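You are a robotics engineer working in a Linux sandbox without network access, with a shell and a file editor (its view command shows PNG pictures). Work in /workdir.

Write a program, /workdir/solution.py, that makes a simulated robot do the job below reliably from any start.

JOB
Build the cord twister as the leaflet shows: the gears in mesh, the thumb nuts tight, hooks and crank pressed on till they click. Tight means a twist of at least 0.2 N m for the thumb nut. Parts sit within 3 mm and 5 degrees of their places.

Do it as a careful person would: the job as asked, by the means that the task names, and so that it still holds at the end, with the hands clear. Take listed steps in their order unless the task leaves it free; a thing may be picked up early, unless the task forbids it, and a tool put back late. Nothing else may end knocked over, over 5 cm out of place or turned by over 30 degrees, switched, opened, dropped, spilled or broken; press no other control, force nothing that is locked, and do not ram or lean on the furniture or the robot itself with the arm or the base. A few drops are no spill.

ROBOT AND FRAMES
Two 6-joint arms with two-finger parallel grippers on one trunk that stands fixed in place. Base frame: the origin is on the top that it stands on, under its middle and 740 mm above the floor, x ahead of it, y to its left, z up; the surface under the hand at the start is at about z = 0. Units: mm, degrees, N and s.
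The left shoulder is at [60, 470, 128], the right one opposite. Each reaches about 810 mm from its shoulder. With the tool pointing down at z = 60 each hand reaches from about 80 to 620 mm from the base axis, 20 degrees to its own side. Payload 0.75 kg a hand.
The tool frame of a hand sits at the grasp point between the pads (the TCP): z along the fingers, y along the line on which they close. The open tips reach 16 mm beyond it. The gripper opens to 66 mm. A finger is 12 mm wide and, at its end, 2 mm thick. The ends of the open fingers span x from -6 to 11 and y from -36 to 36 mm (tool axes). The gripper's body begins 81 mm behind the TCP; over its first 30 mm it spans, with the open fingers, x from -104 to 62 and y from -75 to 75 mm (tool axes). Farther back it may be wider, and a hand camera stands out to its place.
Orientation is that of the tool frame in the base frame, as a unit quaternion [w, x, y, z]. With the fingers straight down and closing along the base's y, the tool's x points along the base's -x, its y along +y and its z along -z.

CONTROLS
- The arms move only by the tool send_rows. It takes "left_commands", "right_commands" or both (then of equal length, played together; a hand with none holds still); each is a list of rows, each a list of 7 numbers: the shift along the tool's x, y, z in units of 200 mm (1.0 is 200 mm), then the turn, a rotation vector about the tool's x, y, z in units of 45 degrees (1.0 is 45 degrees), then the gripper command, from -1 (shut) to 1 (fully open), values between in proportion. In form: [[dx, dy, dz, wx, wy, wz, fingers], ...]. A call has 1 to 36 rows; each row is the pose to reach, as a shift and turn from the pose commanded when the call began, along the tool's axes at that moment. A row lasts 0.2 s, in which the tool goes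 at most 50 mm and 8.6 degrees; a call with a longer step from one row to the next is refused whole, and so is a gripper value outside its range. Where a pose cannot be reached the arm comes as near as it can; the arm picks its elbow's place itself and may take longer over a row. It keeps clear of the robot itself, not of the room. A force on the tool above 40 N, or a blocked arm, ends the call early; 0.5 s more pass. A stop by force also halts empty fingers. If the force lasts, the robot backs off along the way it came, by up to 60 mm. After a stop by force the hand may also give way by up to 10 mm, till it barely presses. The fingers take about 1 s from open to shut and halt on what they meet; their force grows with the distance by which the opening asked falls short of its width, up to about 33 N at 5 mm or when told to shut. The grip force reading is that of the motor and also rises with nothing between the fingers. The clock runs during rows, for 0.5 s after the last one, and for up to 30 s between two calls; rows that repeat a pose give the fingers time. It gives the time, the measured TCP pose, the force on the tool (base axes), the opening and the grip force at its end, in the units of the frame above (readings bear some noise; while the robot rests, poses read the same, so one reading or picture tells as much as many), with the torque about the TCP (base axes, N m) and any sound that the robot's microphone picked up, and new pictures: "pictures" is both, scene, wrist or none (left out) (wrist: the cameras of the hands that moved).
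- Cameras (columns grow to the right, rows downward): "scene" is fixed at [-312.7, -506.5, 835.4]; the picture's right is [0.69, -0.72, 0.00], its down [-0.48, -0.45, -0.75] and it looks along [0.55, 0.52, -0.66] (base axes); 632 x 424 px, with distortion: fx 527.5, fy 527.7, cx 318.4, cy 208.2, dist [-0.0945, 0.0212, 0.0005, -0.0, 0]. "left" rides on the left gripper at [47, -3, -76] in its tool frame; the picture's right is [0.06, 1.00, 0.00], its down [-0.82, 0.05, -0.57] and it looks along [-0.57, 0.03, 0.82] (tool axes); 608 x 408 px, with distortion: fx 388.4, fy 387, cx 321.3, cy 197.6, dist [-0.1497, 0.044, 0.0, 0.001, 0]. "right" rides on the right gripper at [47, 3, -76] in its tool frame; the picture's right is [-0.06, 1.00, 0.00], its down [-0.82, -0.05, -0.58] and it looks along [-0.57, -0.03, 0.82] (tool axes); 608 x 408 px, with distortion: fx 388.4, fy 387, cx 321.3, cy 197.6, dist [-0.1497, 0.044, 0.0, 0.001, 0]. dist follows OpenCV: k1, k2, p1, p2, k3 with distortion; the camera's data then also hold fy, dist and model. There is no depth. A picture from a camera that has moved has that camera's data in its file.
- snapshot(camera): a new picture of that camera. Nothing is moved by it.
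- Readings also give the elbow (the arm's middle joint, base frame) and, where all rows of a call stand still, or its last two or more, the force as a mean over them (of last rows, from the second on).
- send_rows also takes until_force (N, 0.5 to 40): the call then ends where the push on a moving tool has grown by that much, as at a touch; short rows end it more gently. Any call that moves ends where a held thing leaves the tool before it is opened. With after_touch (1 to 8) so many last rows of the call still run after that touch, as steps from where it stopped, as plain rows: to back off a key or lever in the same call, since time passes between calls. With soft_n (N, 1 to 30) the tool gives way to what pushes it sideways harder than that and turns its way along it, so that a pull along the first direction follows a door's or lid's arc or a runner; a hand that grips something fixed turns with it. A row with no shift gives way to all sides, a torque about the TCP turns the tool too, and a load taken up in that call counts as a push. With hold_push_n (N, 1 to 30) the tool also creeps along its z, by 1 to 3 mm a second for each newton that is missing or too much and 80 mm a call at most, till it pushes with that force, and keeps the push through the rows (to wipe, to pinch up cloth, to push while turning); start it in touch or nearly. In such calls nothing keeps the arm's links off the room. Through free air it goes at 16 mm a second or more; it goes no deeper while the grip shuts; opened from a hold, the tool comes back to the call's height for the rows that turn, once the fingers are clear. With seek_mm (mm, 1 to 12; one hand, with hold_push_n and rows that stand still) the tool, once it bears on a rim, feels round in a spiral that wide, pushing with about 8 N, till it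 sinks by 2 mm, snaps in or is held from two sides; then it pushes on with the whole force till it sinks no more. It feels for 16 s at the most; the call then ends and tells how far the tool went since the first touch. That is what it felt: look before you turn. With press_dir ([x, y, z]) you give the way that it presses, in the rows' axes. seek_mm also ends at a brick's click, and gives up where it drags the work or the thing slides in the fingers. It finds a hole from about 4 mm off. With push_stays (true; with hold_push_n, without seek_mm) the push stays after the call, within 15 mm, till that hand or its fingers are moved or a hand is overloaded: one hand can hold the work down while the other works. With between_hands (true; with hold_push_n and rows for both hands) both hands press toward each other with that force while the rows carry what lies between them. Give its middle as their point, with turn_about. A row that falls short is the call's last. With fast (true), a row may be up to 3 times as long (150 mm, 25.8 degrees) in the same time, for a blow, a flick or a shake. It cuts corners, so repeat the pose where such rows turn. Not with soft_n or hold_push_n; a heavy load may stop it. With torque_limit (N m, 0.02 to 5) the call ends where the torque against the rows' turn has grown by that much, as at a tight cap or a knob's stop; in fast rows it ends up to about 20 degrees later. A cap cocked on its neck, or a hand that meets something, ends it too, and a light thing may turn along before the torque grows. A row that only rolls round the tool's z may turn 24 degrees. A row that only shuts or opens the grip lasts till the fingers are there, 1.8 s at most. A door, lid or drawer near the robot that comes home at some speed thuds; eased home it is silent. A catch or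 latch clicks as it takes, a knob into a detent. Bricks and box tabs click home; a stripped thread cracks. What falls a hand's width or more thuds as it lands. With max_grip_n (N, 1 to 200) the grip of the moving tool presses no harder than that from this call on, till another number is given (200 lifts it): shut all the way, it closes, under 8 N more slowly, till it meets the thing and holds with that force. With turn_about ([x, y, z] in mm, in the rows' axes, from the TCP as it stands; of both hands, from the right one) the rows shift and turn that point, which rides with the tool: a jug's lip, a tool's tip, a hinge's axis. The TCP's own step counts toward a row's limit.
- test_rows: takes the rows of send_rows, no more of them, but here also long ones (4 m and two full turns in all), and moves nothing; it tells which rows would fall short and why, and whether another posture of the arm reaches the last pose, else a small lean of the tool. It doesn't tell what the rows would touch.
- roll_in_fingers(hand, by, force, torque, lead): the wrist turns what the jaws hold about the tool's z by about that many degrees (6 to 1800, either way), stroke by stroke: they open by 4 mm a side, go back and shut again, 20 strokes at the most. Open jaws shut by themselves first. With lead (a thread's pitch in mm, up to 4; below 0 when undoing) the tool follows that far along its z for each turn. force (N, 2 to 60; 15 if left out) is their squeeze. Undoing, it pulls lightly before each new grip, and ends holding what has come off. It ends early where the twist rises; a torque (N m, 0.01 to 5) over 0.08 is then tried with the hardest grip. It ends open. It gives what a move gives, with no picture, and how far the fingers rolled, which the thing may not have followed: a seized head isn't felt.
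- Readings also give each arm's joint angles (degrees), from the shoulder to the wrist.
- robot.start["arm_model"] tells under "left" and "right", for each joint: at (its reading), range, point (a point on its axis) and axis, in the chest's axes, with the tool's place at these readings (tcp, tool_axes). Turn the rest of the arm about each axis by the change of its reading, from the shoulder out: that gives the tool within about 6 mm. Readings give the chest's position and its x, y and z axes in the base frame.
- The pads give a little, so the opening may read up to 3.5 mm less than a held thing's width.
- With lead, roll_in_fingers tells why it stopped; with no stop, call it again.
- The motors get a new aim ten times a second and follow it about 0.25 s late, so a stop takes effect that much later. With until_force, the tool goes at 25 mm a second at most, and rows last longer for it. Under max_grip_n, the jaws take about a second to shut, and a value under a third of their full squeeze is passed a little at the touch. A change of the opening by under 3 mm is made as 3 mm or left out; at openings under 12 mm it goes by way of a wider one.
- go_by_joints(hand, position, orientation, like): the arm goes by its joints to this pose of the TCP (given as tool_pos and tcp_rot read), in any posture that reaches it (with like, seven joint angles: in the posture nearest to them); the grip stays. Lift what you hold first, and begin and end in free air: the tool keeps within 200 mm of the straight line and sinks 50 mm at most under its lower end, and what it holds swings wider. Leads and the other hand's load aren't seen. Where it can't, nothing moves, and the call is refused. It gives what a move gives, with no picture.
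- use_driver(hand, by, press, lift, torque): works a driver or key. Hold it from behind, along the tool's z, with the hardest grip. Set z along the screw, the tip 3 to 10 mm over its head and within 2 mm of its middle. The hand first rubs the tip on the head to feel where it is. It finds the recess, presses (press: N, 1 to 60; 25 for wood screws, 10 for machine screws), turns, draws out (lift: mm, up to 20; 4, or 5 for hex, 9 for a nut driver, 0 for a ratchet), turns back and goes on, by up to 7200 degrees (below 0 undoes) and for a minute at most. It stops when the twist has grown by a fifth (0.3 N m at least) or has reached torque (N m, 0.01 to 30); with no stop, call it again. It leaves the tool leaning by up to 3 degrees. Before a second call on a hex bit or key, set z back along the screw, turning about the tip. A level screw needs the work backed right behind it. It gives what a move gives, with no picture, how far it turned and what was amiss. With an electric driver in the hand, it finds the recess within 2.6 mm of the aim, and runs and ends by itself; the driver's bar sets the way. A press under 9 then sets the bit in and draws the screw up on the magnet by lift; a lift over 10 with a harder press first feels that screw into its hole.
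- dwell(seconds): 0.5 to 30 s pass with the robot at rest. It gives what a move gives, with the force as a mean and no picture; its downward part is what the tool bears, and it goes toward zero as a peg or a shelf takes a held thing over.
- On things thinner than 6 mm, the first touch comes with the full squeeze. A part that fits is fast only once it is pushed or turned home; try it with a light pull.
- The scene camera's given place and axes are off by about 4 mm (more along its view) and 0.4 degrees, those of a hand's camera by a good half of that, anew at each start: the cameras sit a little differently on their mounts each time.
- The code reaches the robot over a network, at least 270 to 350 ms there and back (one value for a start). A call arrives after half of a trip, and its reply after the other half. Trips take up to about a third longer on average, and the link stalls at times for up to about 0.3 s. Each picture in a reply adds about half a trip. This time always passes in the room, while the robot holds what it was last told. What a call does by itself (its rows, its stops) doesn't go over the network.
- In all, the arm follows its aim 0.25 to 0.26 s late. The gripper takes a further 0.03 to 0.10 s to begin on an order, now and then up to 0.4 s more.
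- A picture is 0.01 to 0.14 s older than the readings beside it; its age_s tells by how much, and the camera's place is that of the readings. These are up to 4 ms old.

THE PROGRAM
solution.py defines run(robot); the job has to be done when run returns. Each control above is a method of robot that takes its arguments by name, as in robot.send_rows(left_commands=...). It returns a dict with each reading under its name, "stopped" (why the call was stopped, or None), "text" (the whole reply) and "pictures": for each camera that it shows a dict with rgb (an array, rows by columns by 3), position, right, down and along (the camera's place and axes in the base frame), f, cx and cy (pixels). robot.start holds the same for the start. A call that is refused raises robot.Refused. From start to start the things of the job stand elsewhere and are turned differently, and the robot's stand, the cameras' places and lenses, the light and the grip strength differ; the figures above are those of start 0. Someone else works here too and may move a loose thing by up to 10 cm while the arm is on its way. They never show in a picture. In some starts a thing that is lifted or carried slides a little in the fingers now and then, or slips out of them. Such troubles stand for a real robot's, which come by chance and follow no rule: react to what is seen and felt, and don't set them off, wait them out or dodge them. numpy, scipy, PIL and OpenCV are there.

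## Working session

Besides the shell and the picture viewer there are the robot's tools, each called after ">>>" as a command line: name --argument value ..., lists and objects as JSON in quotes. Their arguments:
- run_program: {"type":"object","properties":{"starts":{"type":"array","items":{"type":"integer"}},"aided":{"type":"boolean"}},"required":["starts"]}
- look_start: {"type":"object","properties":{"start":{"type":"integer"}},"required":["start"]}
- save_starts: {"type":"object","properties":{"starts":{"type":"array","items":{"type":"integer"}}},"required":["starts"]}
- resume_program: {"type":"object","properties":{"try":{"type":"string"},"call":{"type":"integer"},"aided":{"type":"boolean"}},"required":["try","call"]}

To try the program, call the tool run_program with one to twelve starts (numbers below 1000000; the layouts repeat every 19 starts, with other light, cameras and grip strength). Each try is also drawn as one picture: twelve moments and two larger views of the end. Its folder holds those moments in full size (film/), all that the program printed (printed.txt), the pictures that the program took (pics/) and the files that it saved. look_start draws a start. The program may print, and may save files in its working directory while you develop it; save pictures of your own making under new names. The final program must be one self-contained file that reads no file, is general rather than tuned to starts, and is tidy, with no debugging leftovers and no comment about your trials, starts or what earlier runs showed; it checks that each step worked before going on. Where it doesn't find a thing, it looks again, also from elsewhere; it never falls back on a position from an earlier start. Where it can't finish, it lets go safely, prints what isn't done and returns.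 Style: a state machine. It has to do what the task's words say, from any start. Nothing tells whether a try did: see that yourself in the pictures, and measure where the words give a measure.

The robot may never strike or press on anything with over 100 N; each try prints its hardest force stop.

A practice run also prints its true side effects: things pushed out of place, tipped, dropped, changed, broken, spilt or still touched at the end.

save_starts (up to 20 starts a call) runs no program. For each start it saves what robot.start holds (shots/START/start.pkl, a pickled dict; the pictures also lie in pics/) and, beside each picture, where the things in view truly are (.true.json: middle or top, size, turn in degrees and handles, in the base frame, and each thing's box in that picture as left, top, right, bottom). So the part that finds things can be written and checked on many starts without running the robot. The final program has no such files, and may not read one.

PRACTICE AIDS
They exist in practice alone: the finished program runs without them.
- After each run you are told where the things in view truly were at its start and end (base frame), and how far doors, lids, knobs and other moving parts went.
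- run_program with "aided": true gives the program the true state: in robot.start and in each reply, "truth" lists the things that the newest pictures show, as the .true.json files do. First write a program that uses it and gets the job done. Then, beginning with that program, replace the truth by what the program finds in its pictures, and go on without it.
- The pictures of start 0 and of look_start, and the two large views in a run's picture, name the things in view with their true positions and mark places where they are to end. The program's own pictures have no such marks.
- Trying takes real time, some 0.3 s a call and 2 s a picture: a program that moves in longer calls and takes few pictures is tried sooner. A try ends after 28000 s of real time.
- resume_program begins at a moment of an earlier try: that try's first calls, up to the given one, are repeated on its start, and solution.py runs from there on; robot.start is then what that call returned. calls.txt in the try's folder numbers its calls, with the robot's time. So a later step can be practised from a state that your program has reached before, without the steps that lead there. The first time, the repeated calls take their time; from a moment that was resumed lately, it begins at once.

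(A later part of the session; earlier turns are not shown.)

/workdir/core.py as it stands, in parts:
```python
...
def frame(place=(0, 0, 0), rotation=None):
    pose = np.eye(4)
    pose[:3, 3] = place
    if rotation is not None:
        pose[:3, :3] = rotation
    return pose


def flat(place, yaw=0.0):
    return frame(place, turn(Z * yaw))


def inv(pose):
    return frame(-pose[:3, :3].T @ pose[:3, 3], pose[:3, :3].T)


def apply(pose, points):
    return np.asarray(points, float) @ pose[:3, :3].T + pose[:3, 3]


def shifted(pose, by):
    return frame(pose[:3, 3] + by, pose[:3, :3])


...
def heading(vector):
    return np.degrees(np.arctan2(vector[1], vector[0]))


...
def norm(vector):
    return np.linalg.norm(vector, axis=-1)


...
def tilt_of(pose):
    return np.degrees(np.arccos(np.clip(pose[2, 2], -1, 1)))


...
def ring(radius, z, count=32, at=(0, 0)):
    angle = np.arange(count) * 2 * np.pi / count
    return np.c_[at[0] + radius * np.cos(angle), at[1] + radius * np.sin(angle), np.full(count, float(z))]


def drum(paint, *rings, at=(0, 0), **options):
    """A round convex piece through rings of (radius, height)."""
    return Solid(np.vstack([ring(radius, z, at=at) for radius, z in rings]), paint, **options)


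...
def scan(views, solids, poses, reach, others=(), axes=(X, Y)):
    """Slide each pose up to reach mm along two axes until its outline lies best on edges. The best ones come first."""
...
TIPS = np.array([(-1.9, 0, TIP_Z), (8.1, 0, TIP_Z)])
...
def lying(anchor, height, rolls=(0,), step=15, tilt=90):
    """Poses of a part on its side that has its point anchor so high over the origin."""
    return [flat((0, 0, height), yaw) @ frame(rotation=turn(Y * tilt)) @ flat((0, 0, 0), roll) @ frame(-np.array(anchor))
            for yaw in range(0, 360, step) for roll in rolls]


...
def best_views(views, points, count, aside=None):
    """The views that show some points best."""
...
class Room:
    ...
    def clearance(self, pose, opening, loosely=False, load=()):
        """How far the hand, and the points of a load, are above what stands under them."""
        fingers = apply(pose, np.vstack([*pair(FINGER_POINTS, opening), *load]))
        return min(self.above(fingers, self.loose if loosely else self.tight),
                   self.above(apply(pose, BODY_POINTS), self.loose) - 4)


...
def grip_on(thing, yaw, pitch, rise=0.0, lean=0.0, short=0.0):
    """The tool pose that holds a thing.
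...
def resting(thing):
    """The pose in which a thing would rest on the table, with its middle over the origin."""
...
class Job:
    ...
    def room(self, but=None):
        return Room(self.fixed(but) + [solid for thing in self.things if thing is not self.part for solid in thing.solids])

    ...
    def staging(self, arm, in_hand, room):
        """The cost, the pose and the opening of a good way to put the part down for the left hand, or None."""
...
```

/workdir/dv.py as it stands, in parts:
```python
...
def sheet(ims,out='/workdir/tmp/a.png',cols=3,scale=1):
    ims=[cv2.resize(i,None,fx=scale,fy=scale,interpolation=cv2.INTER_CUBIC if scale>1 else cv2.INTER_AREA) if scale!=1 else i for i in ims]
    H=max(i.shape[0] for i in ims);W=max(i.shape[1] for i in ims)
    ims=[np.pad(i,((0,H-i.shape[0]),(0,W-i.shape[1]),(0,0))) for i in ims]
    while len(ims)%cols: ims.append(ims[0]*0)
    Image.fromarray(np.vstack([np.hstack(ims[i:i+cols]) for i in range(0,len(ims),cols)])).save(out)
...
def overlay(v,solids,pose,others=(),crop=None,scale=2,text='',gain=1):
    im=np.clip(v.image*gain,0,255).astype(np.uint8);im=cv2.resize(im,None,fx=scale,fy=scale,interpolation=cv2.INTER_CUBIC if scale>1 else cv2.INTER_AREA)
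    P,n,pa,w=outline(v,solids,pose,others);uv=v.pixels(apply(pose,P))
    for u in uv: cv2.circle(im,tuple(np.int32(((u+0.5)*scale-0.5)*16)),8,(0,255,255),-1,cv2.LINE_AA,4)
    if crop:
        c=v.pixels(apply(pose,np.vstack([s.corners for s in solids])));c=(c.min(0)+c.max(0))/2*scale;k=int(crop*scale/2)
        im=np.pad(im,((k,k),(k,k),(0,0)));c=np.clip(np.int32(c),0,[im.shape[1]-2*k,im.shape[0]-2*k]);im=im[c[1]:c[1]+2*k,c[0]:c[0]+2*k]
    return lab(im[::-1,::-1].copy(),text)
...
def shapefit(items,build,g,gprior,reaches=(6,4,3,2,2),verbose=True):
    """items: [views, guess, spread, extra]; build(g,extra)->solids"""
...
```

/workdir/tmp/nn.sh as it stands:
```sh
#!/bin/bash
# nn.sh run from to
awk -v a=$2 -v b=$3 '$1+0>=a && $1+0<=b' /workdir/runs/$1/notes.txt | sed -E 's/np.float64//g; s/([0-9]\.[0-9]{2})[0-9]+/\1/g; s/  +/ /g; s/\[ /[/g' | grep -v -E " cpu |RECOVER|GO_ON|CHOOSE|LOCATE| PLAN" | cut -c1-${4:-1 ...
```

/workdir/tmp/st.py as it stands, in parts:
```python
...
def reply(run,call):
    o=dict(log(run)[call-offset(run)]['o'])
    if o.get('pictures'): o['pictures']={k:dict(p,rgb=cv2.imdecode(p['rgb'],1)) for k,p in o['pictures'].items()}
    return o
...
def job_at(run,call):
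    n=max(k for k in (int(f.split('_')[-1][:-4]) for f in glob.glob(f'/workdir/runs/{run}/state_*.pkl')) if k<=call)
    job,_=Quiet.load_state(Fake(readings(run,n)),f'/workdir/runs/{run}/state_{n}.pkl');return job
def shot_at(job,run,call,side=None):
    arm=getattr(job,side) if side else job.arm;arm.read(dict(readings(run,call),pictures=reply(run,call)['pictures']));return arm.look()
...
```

```bash
cd /workdir; tmp/nn.sh 035_start44 632 650 130 | tail -22 | head -12; grep -n -B14 -A22 -m1 "cannot be taken" runs/035_start43/notes.txt | sed -E 's/np.float64//g; s/([0-9]\.[0-9]{2})[0-9]+/\1/g; s/  +/ /g' | cut -c1-130; cat > tmp/x.py <<'E'
from st import *
job=job_at('035_start44',648);room=job.room();arm=job.arm
print(job.part.middle,tilt_of(job.part.pose),heading(job.part.pose[:,2]),job.choice,job.in_hand.round(2),tilt_of(job.in_hand))
planned=inv(grip_on(job.part,*job.choice))@job.part.pose;print(planned.round(2))
for ih in (planned,job.in_hand):
    w=job.staging(arm,ih,room);print(w and (w[0],w[1][:3,3],w[2]))
    pose=flat((220,-20,0))@resting(job.part);tool=pose@inv(ih);print(room.clearance(tool,30),apply(tool,TIPS))
E
PYTHONPATH=$PYTHONPATH:.:tmp python3 tmp/x.py
```

```text
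633 push 22 [0.67 -0.13 -2.5 ] 17.0 True
636 CHECK 15 left hook t=1474
637 base 0.65 n307 [-0.19 -0.05 -0.67 0.01 0.03 0.08] n089
637 built hook 0.74 n86 [-0.59 0.55 0.19 -0.08 -0.34 179. ] 
638 choice right [180, 0, 2.5, 0] 30 False
639 relook hook 0.71 [343.44 -269.58 6.15] moved [-0.13 1.7 0.56] tilt 90.6 n090
639 GRASP 16 right hook t=1491
641 relook hook 0.66 [342.81 -268.64 7.51] moved [-0.63 0.93 1.36] tilt 89.9 n091
646 gripped 14.8 [-0.12 0.62 -1.82 -0.1 -0.22 0.17]
647 hold 0.71 n147 [-1.03 0.17 -0.44 -120.64 -1.17 -1.7 ] gap 14.8 n092
647 PUT_DOWN 16 right hook t=1505
647 TROUBLE Trouble there is no room to put the hook down 
554-758 hold 0.76 n130 [ 0.04 -0.02 -0.05 0.07 0.1 -0.03] gap 14.8 n109
555-758 base 0.60 n94 [ 0.08 -0.49 -1.4 -0.1 0.02 0.04] n110
556-758 INSERT 16 left hook t=1792
557-765 over [-0.36 -1.35 -4.52 -0.68 0.81 -0.11]
558-766 down 48.0 48.97 [-0.9 -1.56] 1.9
559-767 down 44.5 47.33 [-0.05 -1.68] 5.1
560-768 push 7 [ 0.39 0.17 -0.84] 10.3 False
561-769 push 10 [ 0.6 0.74 -1.84] 15.3 True
562-772 CHECK 16 left hook t=1810
563-773 base 0.65 n360 [-0.23 -0. -0.37 0.03 0.17 0.04] n111
564-773 built hook 0.69 n91 [-0.64 -0.05 0.56 0.35 0.21 4.4 ] 
565-773 GO_ON 16 left hook t=1815
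566-773 CHOOSE 17 left hook t=1815
567-773 PLAN 17 left hook t=1815
568:773 TROUBLE Trouble the hook cannot be taken 
569-773 choice left [180, (50.0)] 30 True
570-773 RECOVER 17 left hook t=1815
571-773 SEEK 17 left hook t=1815
572-776 found [(array([466.23, 177.43, 5.39]), (0.62))]
573-776 cpu 3.5
574-776 PLAN 17 left hook t=1830
575-776 TROUBLE Trouble the hook cannot be taken 
576-776 choice left [180, (50.0)] 30 True
577-776 RECOVER 17 left hook t=1830
578-776 SEEK 17 left hook t=1830
579-779 found [(array([479.07, 184.27, 9.69]), (0.40))]
580-779 cpu 3.0
581-779 PLAN 17 left hook t=1848
582-779 TROUBLE Trouble the hook cannot be taken 
583-779 choice left [180, (50.0)] 30 True
584-779 RECOVER 17 left hook t=1848
585-779 SEEK 17 left hook t=1848
586-782 found [(array([466.5 , 177.54, 5.57]), (0.54))]
587-782 cpu 3.0
588-782 SURVEY 17 left hook t=1866
589-819 things [('peg board', [397.0, -100.0, 12.0], 0.97), ('roll', [397.0, -306.0, 47.0], 0.67), ('crank', [241.0, -10.0, 8.0], 
590-819 cpu 10.9
[ 342.81 -268.64    7.51] 89.9243826269399 133.3164214473786 [180, 0, 2.5, 0] [[-0.03  0.01  1.   -7.23]
 [-0.57 -0.82 -0.   -1.2 ]
 [ 0.82 -0.57  0.03 12.62]
 [ 0.    0.    0.    1.  ]] 88.29691702635472
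[[-0.   -0.    1.   -5.7 ]
 [-0.41  0.91  0.    0.  ]
 [-0.91 -0.41 -0.   12.71]
 [ 0.    0.    0.    1.  ]]
(np.float64(3.8870445867712196), array([225.19,   9.29,   8.17]), 30)
4.6615819702463455 [[231.69 -32.42   4.67]
 [224.83 -25.15   4.66]]
None
-225.2336632905338 [[227.97 -33.68   8.86]
 [221.29 -26.25   8.68]]
```

```bash
cd /workdir; cat > tmp/x.py <<'E'
from st import *
run='035_start45';job=job_at(run,260);V=[]
for i in range(246,290):
    o=reply(run,i)
    if 'left' in (o.get('pictures') or {}): V.append(shot_at(job,run,i,'left'))
V=best_views(V,np.array([464,258,12])+ring(14,0),5)
def nut(g,extra=None): return [drum("yellow",(g[0],g[1]),(g[0],13),creases=[(3.3,13,90,90),(g[0],13,0,90),(g[0],g[1],-90,0)]),drum("yellow",(g[2],0),(g[2],g[1]),creases=[(3.3,0,-90,-90),(g[2],0,-90,0),(g[2],g[1],-90,0)])]
g=[12.8,4.5,6.5];items=[];ims=[]
for v in V:
    P=[shifted(p,(464,258,0)) for p in lying((0,0,6.5),12.6)]
    p=scan([v],nut(g),P,18)[0];items.append([[v],p,(3,3,0.7,0.7,10,10) ,None,(4,3,2)])
for it in items: it[2]=(2,2,2,3,3,1)
run='035_start41';job=job_at(run,346)
for i in (346,348):
    v=shot_at(job,run,i,'left');p=frame((371.5,282,13),np.diag([1,-1,-1.]));p=scan([v],nut(g),[p],5)[0];items.append([[v],p,(2,2,1,.5,.5,1),None,(4,3,2)])
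v=shot_at(job,run,333,'left');items.append([[v],scan([v],nut(g),[flat((389.8,254,0))],5)[0],(2,2,1,.5,.5,1),None,(4,3,2)])
g,F=shapefit(items,nut,g,[0.3,2,2])
for it,f in zip(items,F):
    d=norm(it[0][0].eye-f.pose[:3,3]);s=int(round(d/30));ims.append(overlay(it[0][0],nut(g),f.pose,crop=420/s,scale=s,gain=1.3,text='%.2f'%f.support))
sheet(ims,cols=4)
E
PYTHONPATH=$PYTHONPATH:.:tmp python3 tmp/x.py
```

```text
[12.66  4.09  6.94] +- [0.05 0.12 0.06] med 0.28 support [0.93 0.87 0.38 0.83 0.8  0.92 0.92 0.91]
```

View /workdir/tmp/a.png

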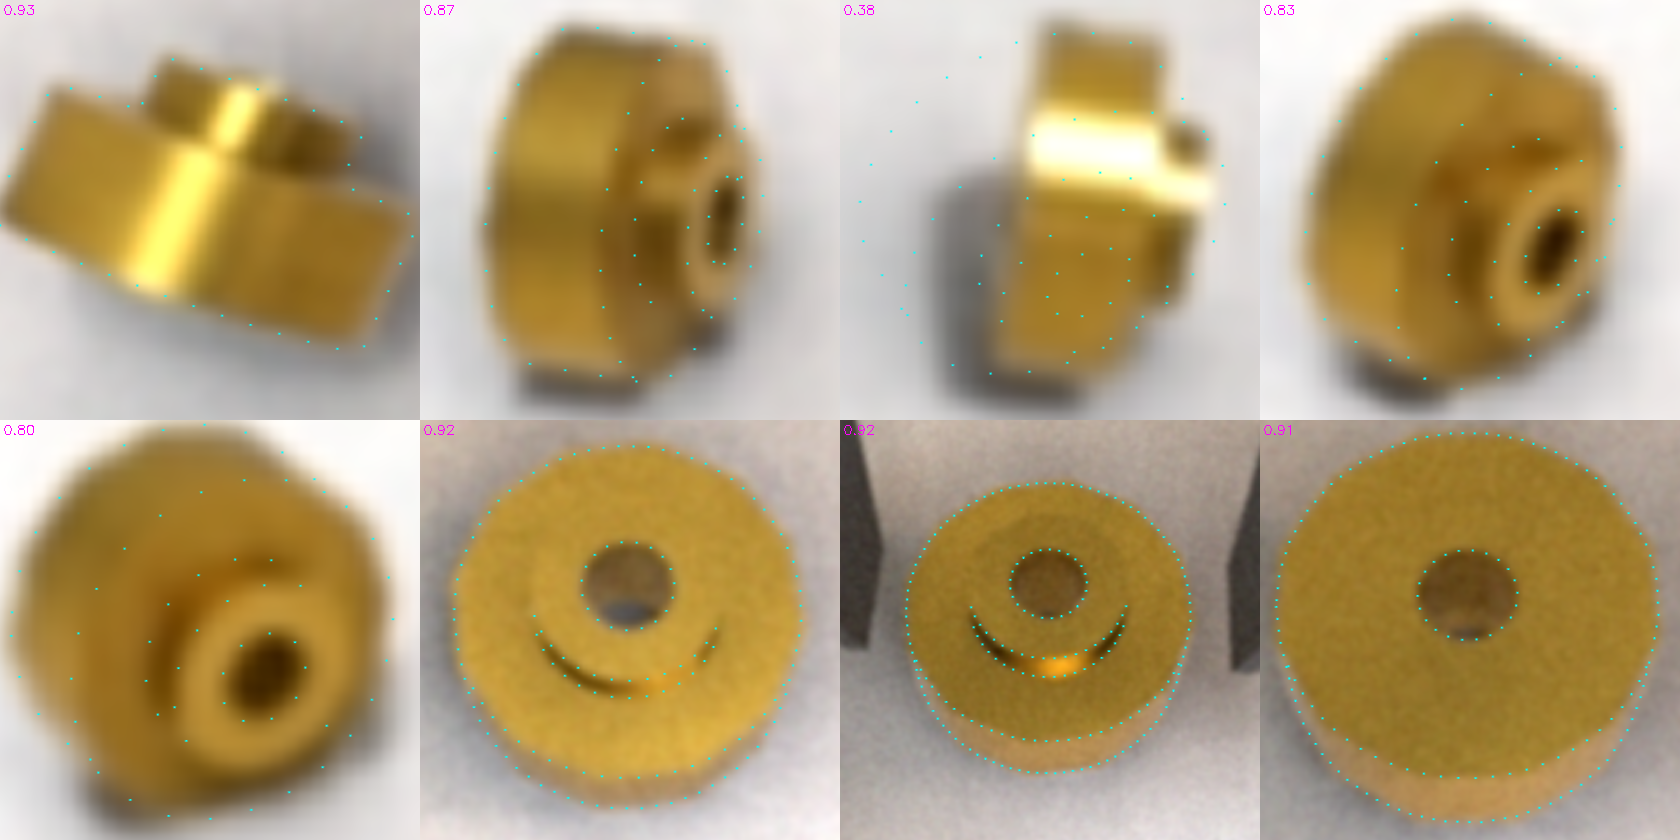

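```bash
cd /workdir; ls; wc -l src/*.py; cat build.py; cat src/c_shapes.py
```

```text
__pycache__
build.py
core.py
dev
devlib.py
dv.py
pics
runs
shots
solution.py
src
start0
tmp
vis0.py
  127 src/a_geometry.py
  320 src/b_vision.py
  102 src/c_shapes.py
  220 src/d_arm.py
  269 src/e_things.py
  159 src/f_plan.py
  724 src/g_job.py
 1921 total
import sys,glob,re
parts=sorted(glob.glob('/workdir/src/[a-z]_*.py'))
txt='\n'.join(open(p).read().rstrip('\n')+'\n' for p in parts)
txt=re.sub(r'\n{4,}','\n\n\n',txt)
open('/workdir/core.py','w').write(txt)
if len(sys.argv)>1:
    if sys.argv[1]=='final':
        txt=re.sub(r'\n    def note\(self, \*words\):\n        pass\n','',txt)
        txt=re.sub(r'^ *self\.note\(.*\)\n','',txt,flags=re.M)
        assert 'note' not in txt
    else: txt+='\n\n'+open('/workdir/dev/devhead.py').read()+'\n'+open(sys.argv[1]).read()
    compile(txt,'solution.py','exec')
    open('/workdir/solution.py','w').write(txt)

# ---------------------------------------------------------------------------
# Shapes of the kit and of the hand. A part's origin is the middle of its bore's mouth, z runs up the bore.
# ---------------------------------------------------------------------------

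PLATE_TOP, WASHER_TOP, PIN_TOP, POST_TOP = 11.0, 13.0, 23.0, 57.3
COVER_FOOT, COVER_TOP, THREAD_TOP, SHAFT_TOP = 36.0, 41.0, 47.0, 55.0
CATCH_TOP, CATCH_FOOT = 47.0, 46.0
MIDDLE_PIN, CRANK_PIN = (25.0, 0.0), (-35.3, 0.0)
SMALL_PINS = [tuple(MIDDLE_PIN + 45.3 * towards(angle)[:2]) for angle in (0, 120, -120)]
POSTS = [(-87.7, 0.0), (57.7, 51.9), (57.7, -51.9)]
PAD_X, TIP_Z = 2.8, 16.2


def gear(paint, teeth, root, tip, hub, shaft):
    middle = (root + tip) / 2
    tooth = [(radius, side * width, z) for radius, width in ((root - 0.5, 1.8), (middle, 1.6), (tip, 0.7))
             for side in (-1, 1) for z in (0.2, 6.4)] + [(root - 0.5, 0, 7.8), (tip - 0.6, 0, 7.6)]
    solids = [Solid(apply(flat((0, 0, 0), k * 360 / teeth), tooth), paint) for k in range(teeth)]
    solids.append(drum(paint, (root, 0.2), (root, 7.6)))
    solids.append(drum("steel" if paint == "white" else paint, (hub, 8), (hub, 21), (hub - 0.8, 21.8)))
    if shaft:
        solids.append(drum("steel", (4.7, 22), (4.7, 31.5), weight=0.4))
        solids.append(drum("steel", (3.5, 32), (3.5, 40.3), (2.2, 42)))
    return solids


def wire(path):
    """A bent steel wire in the plane y = 0, through points (x, z)."""
    bead = 1.2 * unit(np.array([(x, y, z) for x in (-1, 0, 1) for y in (-1, 0, 1) for z in (-1, 0, 1) if x or y or z]))
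    return [Solid(np.vstack([bead + (x, 0, z) for x, z in ends]), "wire", weight=0.5) for ends in zip(path, path[1:])]


HOOK_CREASES = [(3.75, 0, -90, -90), (8, 0, -90, 0), (8, 15.3, 0, 45), (5, 18.4, 45, 90)]
HOOK_BODY = [drum("steel", (8, 0), (8, 15.3), (5, 18.4), creases=HOOK_CREASES)] + wire([(0, 18.4), (0, 23.6)])
HOOK_LOOP = wire([(0, 23.6)] + [(0, 32.8) + 7.75 * towards(angle)[:2] for angle in np.linspace(-48, 183, 9)])
SHAPES = {
    "middle gear": gear("white", 24, 27.1, 32.0, 11.9, False),
    "crank gear": gear("red", 24, 27.1, 32.0, 11.9, True),
    "small gear": gear("yellow", 12, 12.0, 17.0, 9.9, True),
    "sleeve": [drum("black", (8, 0.2), (8, 24.8), creases=[(3.5, 24.8, 90, 90), (8, 24.8, 0, 90)])],
    "cover": [block("glass", (-127, 63), (-66, 66), (0, 5), hides=False), drum("black", (9.9, 5), (9.9, 24), (9, 25))],
    "nut": [drum("yellow", (12.8, 2.2), (12.8, 13), creases=[(3.3, 13, 90, 90), (12.8, 13, 0, 90)])],
    "hook": HOOK_BODY + HOOK_LOOP,
    "crank": [drum("black", (9, 0), (9, 17.2)), block("black", (-8.6, 37.3), (-6.5, 6.5), (17.2, 22.2)),
              drum("red", (5.7, 22.2), (7.8, 24.3), (7.8, 44), (5.7, 46.1), at=(29.9, 0))],
    "peg board": [block("wood", (-100, 100), (-30, 30), (0, 8)), drum("wood", (4, 8), (4, 25), at=(79, 20.5))]
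    + [drum("wood", (3.2, 8), (3.2, 20), at=(x, -7.5)) for x in (-77.5, -26, 25.5, 77.5)],
    "roll": [drum("wood", (18, 0), (18, 76), (6, 85)), drum("wood", (5, 85), (5, 97))],
}
# The plate is made of tiles, since the lens bends long edges.
PLATE_RIM, BASE = np.array([104.7, 69.7, np.inf]), []
for x, y in itertools.product((-105, -52.5, 0, 52.5), (-70, -23.3, 23.3)):
    tile = block("green", (x, x + 52.5), (y, y + 46.7), (0, PLATE_TOP - 1.4), weight=0)
    tile.corners = np.clip(tile.corners, -PLATE_RIM, PLATE_RIM)
    top = np.clip(tile.corners[1::2] + 1.4 * Z, 1.4 - PLATE_RIM, PLATE_RIM - 1.4)
    BASE += [tile, Solid([*tile.corners[1::2], *top], "green")]
for pin in [MIDDLE_PIN, CRANK_PIN, *SMALL_PINS]:
    BASE.append(drum("yellow", (8, PLATE_TOP), (8, WASHER_TOP), at=pin))
    BASE.append(drum("steel", (2.8, WASHER_TOP), (2.8, PIN_TOP - 1), (1.8, PIN_TOP), at=pin, weight=0.3))
for post in POSTS:
    BASE.append(drum(None, (3, PLATE_TOP), (3, 43), at=post))
    BASE.append(drum("steel", (3, 43), (3, POST_TOP - 1.2), (2, POST_TOP - 0.2), at=post, weight=0.5))

# The leaflet's origin is the middle of its foot; it leans back along x, and two green prints give it away.
LEAFLET_FACE = frame(rotation=turn(Y * 30))
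LEAFLET = [block(None, (x - 12, x + 10), (y - 8, y + 113), (0, min(265, 15 + 1.73 * (x + 12))))
           for x in range(0, 170, 12) for y in range(-210, 210, 105)]
LEAFLET_PRINTS = [np.array([(-73, 16), (-176, 16), (-176, 85), (-73, 85)]), np.array([(83, 40), (-9, 18), (-32, 60), (60, 82)])]
ROBOT = [drum(None, (52, 0), (52, 50)), drum(None, (36, 0), (36, 400))]
for shoulder in SHOULDER.values():
    ROBOT += [Solid([(shoulder[0] + x, shoulder[1] + side * y, z) for side in (-1, 1) for z in (0, 8)
                     for x, y in ((115, 43), (54, 102), (-39, 102), (-210, 50))]), drum(None, (70, 0), (70, 170), at=shoulder)]
# Round its feet the robot keeps its hands out of these discs: middle, radius, lower and upper face.
KEEP_OUT = [(SHOULDER["left"][:2], 117, 36, 86), (SHOULDER["right"][:2], 117, 36, 86), (np.zeros(2), 58, 36, 62)]

FINGER = np.array([(-1.9, 0, TIP_Z), (8.1, 0, TIP_Z), (8.1, 1.75, TIP_Z), (-16, 2.35, -41.3), (20.1, 25, -41.3),
                   (-16, 25, -41.3)])
FINGER_SHADOW = np.array([(-2.6, -0.6, TIP_Z + 0.5), (8.8, -0.6, TIP_Z + 0.5), (8.8, 2.6, TIP_Z + 0.5),
                          (-24, 2.6, -70), (21.5, 26, -41.3), (24, 34, -55), (-24, 70, -70), (4, 70, -25)])


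def pair(points, gap):
    """The same points on both fingers, in the tool frame."""
    one = points + (0, gap / 2, 0)
    return [one, one * (1, -1, 1)]



# Where a part is held: its width there, the height in it that the fingertips stay above when it stands, and the
# point of it that is taken when it lies.
Hold = collections.namedtuple("Hold", "width floor point")
HOLDS = {
    "middle gear": Hold(24, 10.0, (0, 0, 16)), "crank gear": Hold(24, 10.0, (0, 0, 16)),
    "small gear": Hold(20, 10.0, (0, 0, 16)), "sleeve": Hold(16, 12.0, (0, 0, 16)), "cover": Hold(20, 7.0, (0, 0, 12)),
    "nut": Hold(26, 4.0, (0, 0, 8)), "hook": Hold(16, 3.0, (0, 0, 8.5)), "crank": Hold(16, 25.0, (29.9, 0, 35)),
}
TIPS = np.array([(-1.9, 0, TIP_Z), (8.1, 0, TIP_Z)])


def pad_of(kind):
    return np.array([0.0 if kind == "nut" else PAD_X, 0, 12.5])
```

```bash
cd /workdir; cat src/a_geometry.py src/e_things.py
```

```text
import collections
import itertools

import cv2
import numpy as np
from scipy.spatial.transform import Rotation

cv2.setNumThreads(1)

# ---------------------------------------------------------------------------
# Frames and arm kinematics (mm, degrees)
# ---------------------------------------------------------------------------

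X, Y, Z = np.eye(3)
DOWN = np.diag([-1.0, 1.0, -1.0])
SHOULDER = {"left": np.array([60.0, 470.0, 128.0]), "right": np.array([60.0, -470.0, 128.0])}
UPPER_ARM, FOREARM, HAND = np.array([60.0, 0.0, 300.0]), 300.0, 200.0
JOINT_LOW = np.array([-170.0, -100.0, 24.0, -165.0, 18.0, -168.0])
JOINT_HIGH = np.array([170.0, 67.0, 174.0, 165.0, 122.0, 168.0])


def turn(vector):
    """Rotation matrix of a rotation vector in degrees."""
    return cv2.Rodrigues(np.radians(np.asarray(vector, float)))[0]


def turn_of(matrix):
    return np.degrees(Rotation.from_matrix(matrix[:3, :3]).as_rotvec())


def frame(place=(0, 0, 0), rotation=None):
    pose = np.eye(4)
    pose[:3, 3] = place
    if rotation is not None:
        pose[:3, :3] = rotation
    return pose


def flat(place, yaw=0.0):
    return frame(place, turn(Z * yaw))


def inv(pose):
    return frame(-pose[:3, :3].T @ pose[:3, 3], pose[:3, :3].T)


def apply(pose, points):
    return np.asarray(points, float) @ pose[:3, :3].T + pose[:3, 3]


def shifted(pose, by):
    return frame(pose[:3, 3] + by, pose[:3, :3])


def nudged(pose, step):
    """The pose shifted by step[:3] and turned about its own origin by step[3:], in outer axes."""
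    return frame(pose[:3, 3] + step[:3], turn(step[3:]) @ pose[:3, :3])


def step_between(old, new):
    return np.r_[new[:3, 3] - old[:3, 3], turn_of(new[:3, :3] @ old[:3, :3].T)]


def wrap(angle, period=360.0):
    return (angle + period / 2) % period - period / 2


def heading(vector):
    return np.degrees(np.arctan2(vector[1], vector[0]))


def towards(angle):
    return np.array([np.cos(np.radians(angle)), np.sin(np.radians(angle)), 0.0])


def norm(vector):
    return np.linalg.norm(vector, axis=-1)


def unit(vector):
    return vector / (norm(vector)[..., None] + 1e-12)


def tilt_of(pose):
    return np.degrees(np.arccos(np.clip(pose[2, 2], -1, 1)))


def hand_turn(yaw, pitch=0.0):
    """Fingers down with the camera looking towards yaw; a positive pitch lowers the camera's side."""
    return turn(Z * yaw) @ turn(-Y * pitch) @ DOWN


def chain(side, joints):
    """Tool pose, and a point on each joint's axis with that axis."""
    waist = turn(Z * joints[0])
    upper = waist @ turn(Y * joints[1])
    fore = upper @ turn(Y * joints[2])
    roll = fore @ turn(Z * joints[3])
    tool = roll @ turn(Y * joints[4]) @ turn(Z * joints[5])
    elbow = SHOULDER[side] + upper @ UPPER_ARM
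    wrist = elbow + fore[:, 2] * FOREARM
    points = np.array([SHOULDER[side], SHOULDER[side], elbow, wrist, wrist, wrist])
    axes = np.array([Z, waist[:, 1], waist[:, 1], fore[:, 2], roll[:, 1], tool[:, 2]])
    return frame(wrist + tool[:, 2] * HAND, tool), points, axes


def forward(side, joints):
    return chain(side, joints)[0]


def inverse(side, pose):
    """Elbow-up joint angles of a tool pose; the arm is stretched out where it is too short."""
    wrist = pose[:3, 3] - pose[:3, 2] * HAND - SHOULDER[side]
    upper = norm(UPPER_ARM)
    span = np.clip(norm(wrist), 30, upper + FOREARM - 1e-3)
    slope = np.degrees(np.arctan2(norm(wrist[:2]), wrist[2]))
    rise = np.degrees(np.arccos((upper ** 2 + span ** 2 - FOREARM ** 2) / (2 * upper * span)))
    drop = np.degrees(np.arccos((FOREARM ** 2 + span ** 2 - upper ** 2) / (2 * FOREARM * span)))
    shoulder = slope - rise - np.degrees(np.arctan2(UPPER_ARM[0], UPPER_ARM[2]))
    rest = (turn(Z * heading(wrist)) @ turn(Y * (slope + drop))).T @ pose[:3, :3]
    return np.array([heading(wrist), shoulder, slope + drop - shoulder, heading(rest[:, 2]), tilt_of(rest),
                     heading([-rest[2, 0], rest[2, 1]])])


def within_limits(joints):
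    return joints is not None and bool(np.all((joints > JOINT_LOW) & (joints < JOINT_HIGH)))


# ---------------------------------------------------------------------------
# Finding things
# ---------------------------------------------------------------------------


def standing(period=1.0, step=1.0):
    return [flat((0, 0, 0), yaw) for yaw in np.arange(0, period, step)]


def lying(anchor, height, rolls=(0,), step=15, tilt=90):
    """Poses of a part on its side that has its point anchor so high over the origin."""
    return [flat((0, 0, height), yaw) @ frame(rotation=turn(Y * tilt)) @ flat((0, 0, 0), roll) @ frame(-np.array(anchor))
            for yaw in range(0, 360, step) for roll in rolls]


# How a kind of thing is given away by a patch of a tint (its size, height and fill), the poses in which it may
# rest about that patch, and how much of its outline has to be seen from far and from near.
Look = collections.namedtuple("Look", "tint size height fill poses far near", defaults=(None, None, None))
LOOKS = {
    "peg board": Look("wood", 40, 8, 0.3, standing(360, 4), 0.55),
    "roll": Look("wood", 12, 40, 0.45, standing(), 0.4),
    "cover": Look("knob", 5, 15, 0.35, standing(360, 3), 0.6, 0.55),
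    "crank gear": Look("red", 14, 9, 0.5, standing(15, 3.75), 0.55, 0.55),
    "crank": Look("red", 4, 9, 0.3, lying((29.9, 0, 35), 8.5, (90, -90), 10), 0.5, 0.5),
    "small gear": Look("yellow", 7, 9, 0.35, standing(30, 7.5), 0.55, 0.55),
    "nut": Look("yellow", 7, 8, 0.35, standing(), 0.67, 0.58),
    "sleeve": Look("dark", 5, 12, 0.35, standing(), 0.68, 0.52),
    "middle gear": Look("busy", 20, 8, 0.1, standing(15, 3.75), 0.43, 0.45),
    "hook": Look("steel", 6, 8, 0.2, lying((0, 0, 12), 8) + lying((0, 0, 12), 8.7, tilt=104), 0.38, 0.4),
}
FALLEN = {"sleeve": lying((0, 0, 12.5), 8)[:12]}
TABLE = np.stack(np.meshgrid(np.arange(-40, 680, 2.0), np.arange(-440, 700, 2.0), [0.0], indexing="ij"), -1)[:, :, 0]


class Thing:
    def __init__(self, kind, pose, score=0.0):
        self.kind, self.pose, self.score = kind, pose, score

    @property
    def solids(self):
        return [solid.moved(self.pose) for solid in SHAPES[self.kind]]

    @property
    def middle(self):
        return apply(self.pose, middle_of(self.kind))

    @property
    def upright(self):
        return tilt_of(self.pose) < 20


def corners_of(solids):
    return np.vstack([solid.corners for solid in solids])


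def middle_of(kind):
    corners = corners_of(SHAPES[kind])
    return (corners.min(0) + corners.max(0)) / 2


def spread_of(pose, doubts, about=(0, 0, 0)):
    """Doubts along and about outer axes through a point of a thing, as a covariance in the thing's own axes."""
    axes = np.kron(np.eye(2), pose[:3, :3].T)
    axes[:3, 3:] = np.radians(np.cross(about, pose[:3, :3]).T)
    return axes @ np.diag(np.array(doubts, float) ** 2) @ axes.T


def patches(views, look, aside=None):
    """The places at which the views agree on a patch of the tint, the strongest first."""
    places, amount, seen = TABLE + Z * look.height, np.zeros(TABLE.shape[:2], np.float32), 0.0
    for index, view in enumerate(views):
        pixels = view.pixels(places)
        weight = view.clear(pixels) * np.float32(np.clip((520 - norm(places - view.eye)) / 200, 0, 1))
        if aside:
            weight *= ~view.lookup(aside[index], pixels)
        amount, seen = amount + weight * view.lookup(tint(view, look.tint), pixels), seen + weight
    share = amount / np.maximum(seen, 0.1)
    amount = cv2.GaussianBlur(share, (0, 0), look.size / 2)
    if look.tint == "steel":
        amount -= 1.5 * cv2.GaussianBlur(share, (0, 0), 2 * look.size)
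    peaks = (amount == cv2.dilate(amount, np.ones((9, 9)))) & (amount > look.fill)
    found = []
    for place in TABLE[peaks][np.argsort(-amount[peaks])]:
        if all(norm(place - other) > max(10, look.size) for other in found):
            found.append(place)
    return found


def best_views(views, points, count, aside=None):
    """The views that show some points best."""
    ranked = []
    for index, view in enumerate(views):
        pixels = view.pixels(points)
        shown = (view.clear(pixels) & ~view.lookup(aside[index], pixels) if aside else view.clear(pixels)).mean()
        distance = norm(points.mean(0) - view.eye)
        if shown > 0.45 and distance < 500:
            ranked.append((shown ** 3 / (distance + 100), view))
    return [view for _, view in sorted(ranked, key=lambda entry: -entry[0])[:count]]


def varied(poses, count):
    """The first so many poses, and after them the first that points in each other direction."""
    chosen = poses[:count]
    for pose in poses[count:]:
        if all(pose[:3, 2] @ other[:3, 2] < 0.5 for other in chosen):
            chosen.append(pose)
    return chosen


def sheen(pose, views):
    """How much of the body of a hook at this pose looks like steel."""
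    shown = [tint(view, "steel")[view.covered([HOOK_BODY[0].moved(pose)]) & (view.hidden == 0)] for view in views]
    return sum(map(np.sum, shown)) / (sum(map(len, shown)) + 150)


def search(kind, views, poses, reach, spread, tries, others=(), axes=(X, Y)):
    """The best fit of a thing from some poses, each slid by up to reach mm. A hook's body is found before its loop."""

    def fits(solids, starts):
        return [Fit(views, solids, start, spread(start), (5, 3, 2), others) for start in starts]

    if kind == "hook":
        bodies = fits(HOOK_BODY, varied(scan(views, HOOK_BODY, poses, reach, others, axes), tries))
        bodies = varied([fit.pose for fit in sorted(bodies, key=lambda fit: -fit.merit)], tries // 2 + 1)
        if sheen(bodies[0], views) < 0.3:
            return fits(SHAPES[kind], bodies[:1])[0]
        rolls = [body @ flat((0, 0, 0), roll) for body in bodies for roll in range(0, 360, 20)]
        pose = best_of(fits(SHAPES[kind], varied(scan(views, SHAPES[kind], rolls, 1.5, others, axes), tries))).pose
        across = unit(np.cross(pose[:3, 2], Z) if axes[1] is Y else axes[1])
        poses, reach = [nudged(pose, np.r_[0, 0, 0, across * angle]) for angle in range(-9, 10, 3)], 2.5
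    return best_of(fits(SHAPES[kind], scan(views, SHAPES[kind], poses, reach, others, axes)[:tries]))


def identify(kind, views, poses, reach, others=()):
    """The thing of this kind that best explains the views, from some poses slid by up to reach mm."""

    def spread(pose):
        lean = 0.5 if tilt_of(pose) < 20 else 6
        return spread_of(pose, (3, 3, 1.5, lean, lean, 5), HOLDS[kind].point if kind in HOLDS else (0, 0, 0))

    thing = Thing(kind, search(kind, views, poses, reach, spread, 3 if kind == "hook" else 1, others).pose)
    thing.score = support_of(thing, views, others)
    return thing


def support_of(thing, views, others):
    """How much of a thing's outline is seen; the views that show most of it count most."""
    fits = [Fit([view], SHAPES[thing.kind], thing.pose, (1, 1, 1, 0.5, 0.5, 0.5), (3, 2), others) for view in views]
    return sum(fit.support * fit.count for fit in fits) / (sum(fit.count for fit in fits) + 1)


def fit_held(shot, kind, in_hand):
    """The fit of a part between the fingers, which may have slid or turned there."""
    pad, expected = pad_of(kind), shot.tool @ in_hand

    def spread(pose, slide=2.0):
        doubts = spread_of(inv(shot.tool) @ pose, (slide, 0.4, slide, 1, 2 + slide, 1), apply(inv(pose) @ shot.tool, pad))
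        return doubts + np.diag([0, 0, 0, 0, 0, 6 if kind == "hook" else 2]) ** 2

    fit = Fit([shot], SHAPES[kind], expected, spread(expected, 1.0), (8, 5, 3, 2))
    settled = fit.support > 0.72 and norm(fit.step[:3]) < 1.5 and norm(fit.step[3:5]) < 3
    for outs, angles in (((-3, 0, 3, 6), range(-20, 21, 4)), (range(-8, 13, 4), range(-44, 45, 4))):
        if not settled:
            slides = [shot.tool @ frame(pad + Z * out, turn(Y * angle)) @ frame(-pad) @ in_hand for out in outs for angle in angles]
            other = search(kind, [shot], slides, 6, spread, 6, axes=(shot.tool[:3, 0], 0.1 * shot.tool[:3, 1]))
            fit = other if other.merit > 1.1 * fit.merit + 2 else fit
            settled = fit.support > 0.55
    return fit


def clutter(place, views, explained):
    """The share of unexplained detail round a place."""
    around, rough = np.vstack([place + ring(radius, 0, 64) for radius in (28, 32, 36, 40)]), []
    for view in views:
        pixels = view.pixels(around)
        free = view.clear(pixels) & (view.lookup(cv2.dilate(np.uint8(view.covered(explained)), np.ones((9, 9))), pixels) == 0)
        rough += list(view.lookup(tint(view, "rough"), pixels)[free])
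    return sum(rough) / (len(rough) + 1)


def find_things(views, wanted, fixed, known=(), doubt=lambda thing: 0, where=lambda place: True, fallen=False):
    """Find so many things of each kind, the doubted ones last. The fixed solids and the known things are left aside."""
    found, aside = [], [view.covered(fixed) for view in views]

    def set_aside(thing):
        solids = {"peg board": [], "cover": thing.solids[1:]}.get(thing.kind, thing.solids)
        for view, mask in zip(views, aside):
            mask |= cv2.dilate(np.uint8(view.covered(solids)), np.ones((5, 5))) > 0

    for thing in known:
        set_aside(thing)
    for kind, look in LOOKS.items():
        if not wanted.get(kind):
            continue
        boards = [thing for thing in (*known, *found) if thing.kind == "peg board"]
        candidates = []
        places = [place for place in patches(views, look, aside)
                  if where(place) and norm(place) > 64 and min(norm((place - shoulder)[:2]) for shoulder in SHOULDER.values()) < 680]
        for place in places[:8 + 2 * wanted[kind]]:
            poses = [shifted(pose, place) for pose in look.poses + FALLEN.get(kind, []) * fallen]
            near = [board for board in boards if np.all(abs(apply(inv(board.pose), place)[:2]) < (125, 55))]
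            if any(np.all(abs(apply(inv(board.pose), place)[:2]) < (104, 34)) for board in near) and kind != "roll":
                poses += [shifted(pose, Z * 8) for pose in poses]
            chosen = best_views(views, place + ring(2 * look.size, look.height), 3, aside)
            if chosen:
                others = [solid for other in (*known, *found) for solid in other.solids
                          if other in near or kind == "hook" and norm(other.middle - place) < 180]
                thing = identify(kind, chosen, poses, 6 + 0.6 * look.size, others)
                if kind == "hook":
                    thing.score *= min(1, sheen(thing.pose, chosen) / 0.6)
                    thing.score *= 1 - 1.5 * clutter(thing.middle, chosen, [*fixed, *others])
                candidates.append(thing)
        count = 0
        for thing in sorted(candidates, key=lambda thing: 0.15 * doubt(thing) - thing.score):
            rivals = [other for other in (*known, *found) if other.kind == kind or other.kind not in ("peg board", "cover")]
            if count < wanted[kind] and thing.score > look.far and all(
                    norm(thing.middle - other.middle) > 18 for other in rivals):
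                found.append(thing)
                set_aside(thing)
                count += 1
        for view in views:
            view.slopes.clear()
    return found


def find_base(view):
    """The fit of the bare base, from the pattern of its brass washers, or None."""
    green, pins = tint(view, "green"), np.array([(*pin, 0) for pin in (MIDDLE_PIN, CRANK_PIN, *SMALL_PINS)])
    washers = np.array([place for place in patches([view], Look("yellow", 6, WASHER_TOP, 0.2))
                        if view.lookup(green, view.pixels(place + ring(15, PLATE_TOP))).mean() > 0.5])
    plate = np.array([(x, y, PLATE_TOP) for x in np.linspace(-95, 95, 9) for y in np.linspace(-60, 60, 7)])
    guesses = []
    for one, other in itertools.combinations(washers, 2):
        for first, second in itertools.permutations(pins, 2):
            if abs(norm(other - one) / norm(second - first) - 1) < 0.2:
                pose = flat((one + other) / 2, heading(other - one) - heading(second - first)) @ frame(-(first + second) / 2)
                misses = norm(apply(pose, pins)[:, None] - washers).min(0)
                pixels = view.pixels(apply(pose, plate))
                greens = view.lookup(green, pixels)[view.clear(pixels)]
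                guesses.append((np.maximum(0, 1 - misses / 12).sum() + 4 * greens.sum() / (len(greens) + 1), pose))
    guesses.sort(key=lambda guess: -guess[0])
    fits = [Fit([view], BASE, pose, (15, 15, 20, 5, 5, 5), (24, 16, 10, 6, 3, 2)) for _, pose in guesses[:3]]
    fits = [fit for fit in fits if fit.support > 0.7 and fit.count > 80]
    return max(fits, key=lambda fit: fit.support) if fits else None


def find_leaflet(views, fixed):
    """The leaflet's pose: where the rims of its prints are green inside and not outside. None if it is not seen."""
    marks, signs = [], []
    for corners in LEAFLET_PRINTS:
        for start, end in zip(corners, np.roll(corners, -1, 0)):
            outwards = unit(end - start)[::-1] * (-1, 1)
            for share, sign in itertools.product((0.25, 0.75), (1, -1)):
                marks.append((0, *(start + (end - start) * share - 6 * sign * outwards)))
                signs.append(sign)
    marks = apply(LEAFLET_FACE, marks)
    places = np.stack(np.meshgrid(np.arange(420, 680, 6.0), np.arange(-200, 500, 6.0), [0.0]), -1).reshape(-1, 1, 3)
    greens = [(view, tint(view, "green") & ~view.covered(fixed)) for view in views if view.camera[0, 2] > 0.35][:6]
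    best, best_score = None, 0.3
    for yaw in range(-18, 19, 3):
        points, amount, seen = places + apply(flat((0, 0, 0), yaw), marks), 0.0, 0.3
        for view, green in greens:
            pixels = view.pixels(points)
            amount, seen = amount + view.lookup(green, pixels) * view.clear(pixels), seen + view.clear(pixels)
        score = np.broadcast_to(amount / seen, points.shape[:2]) @ signs / (len(signs) / 2)
        if score.max() > best_score:
            best, best_score = flat(places[score.argmax(), 0], yaw), score.max()
    return best
```

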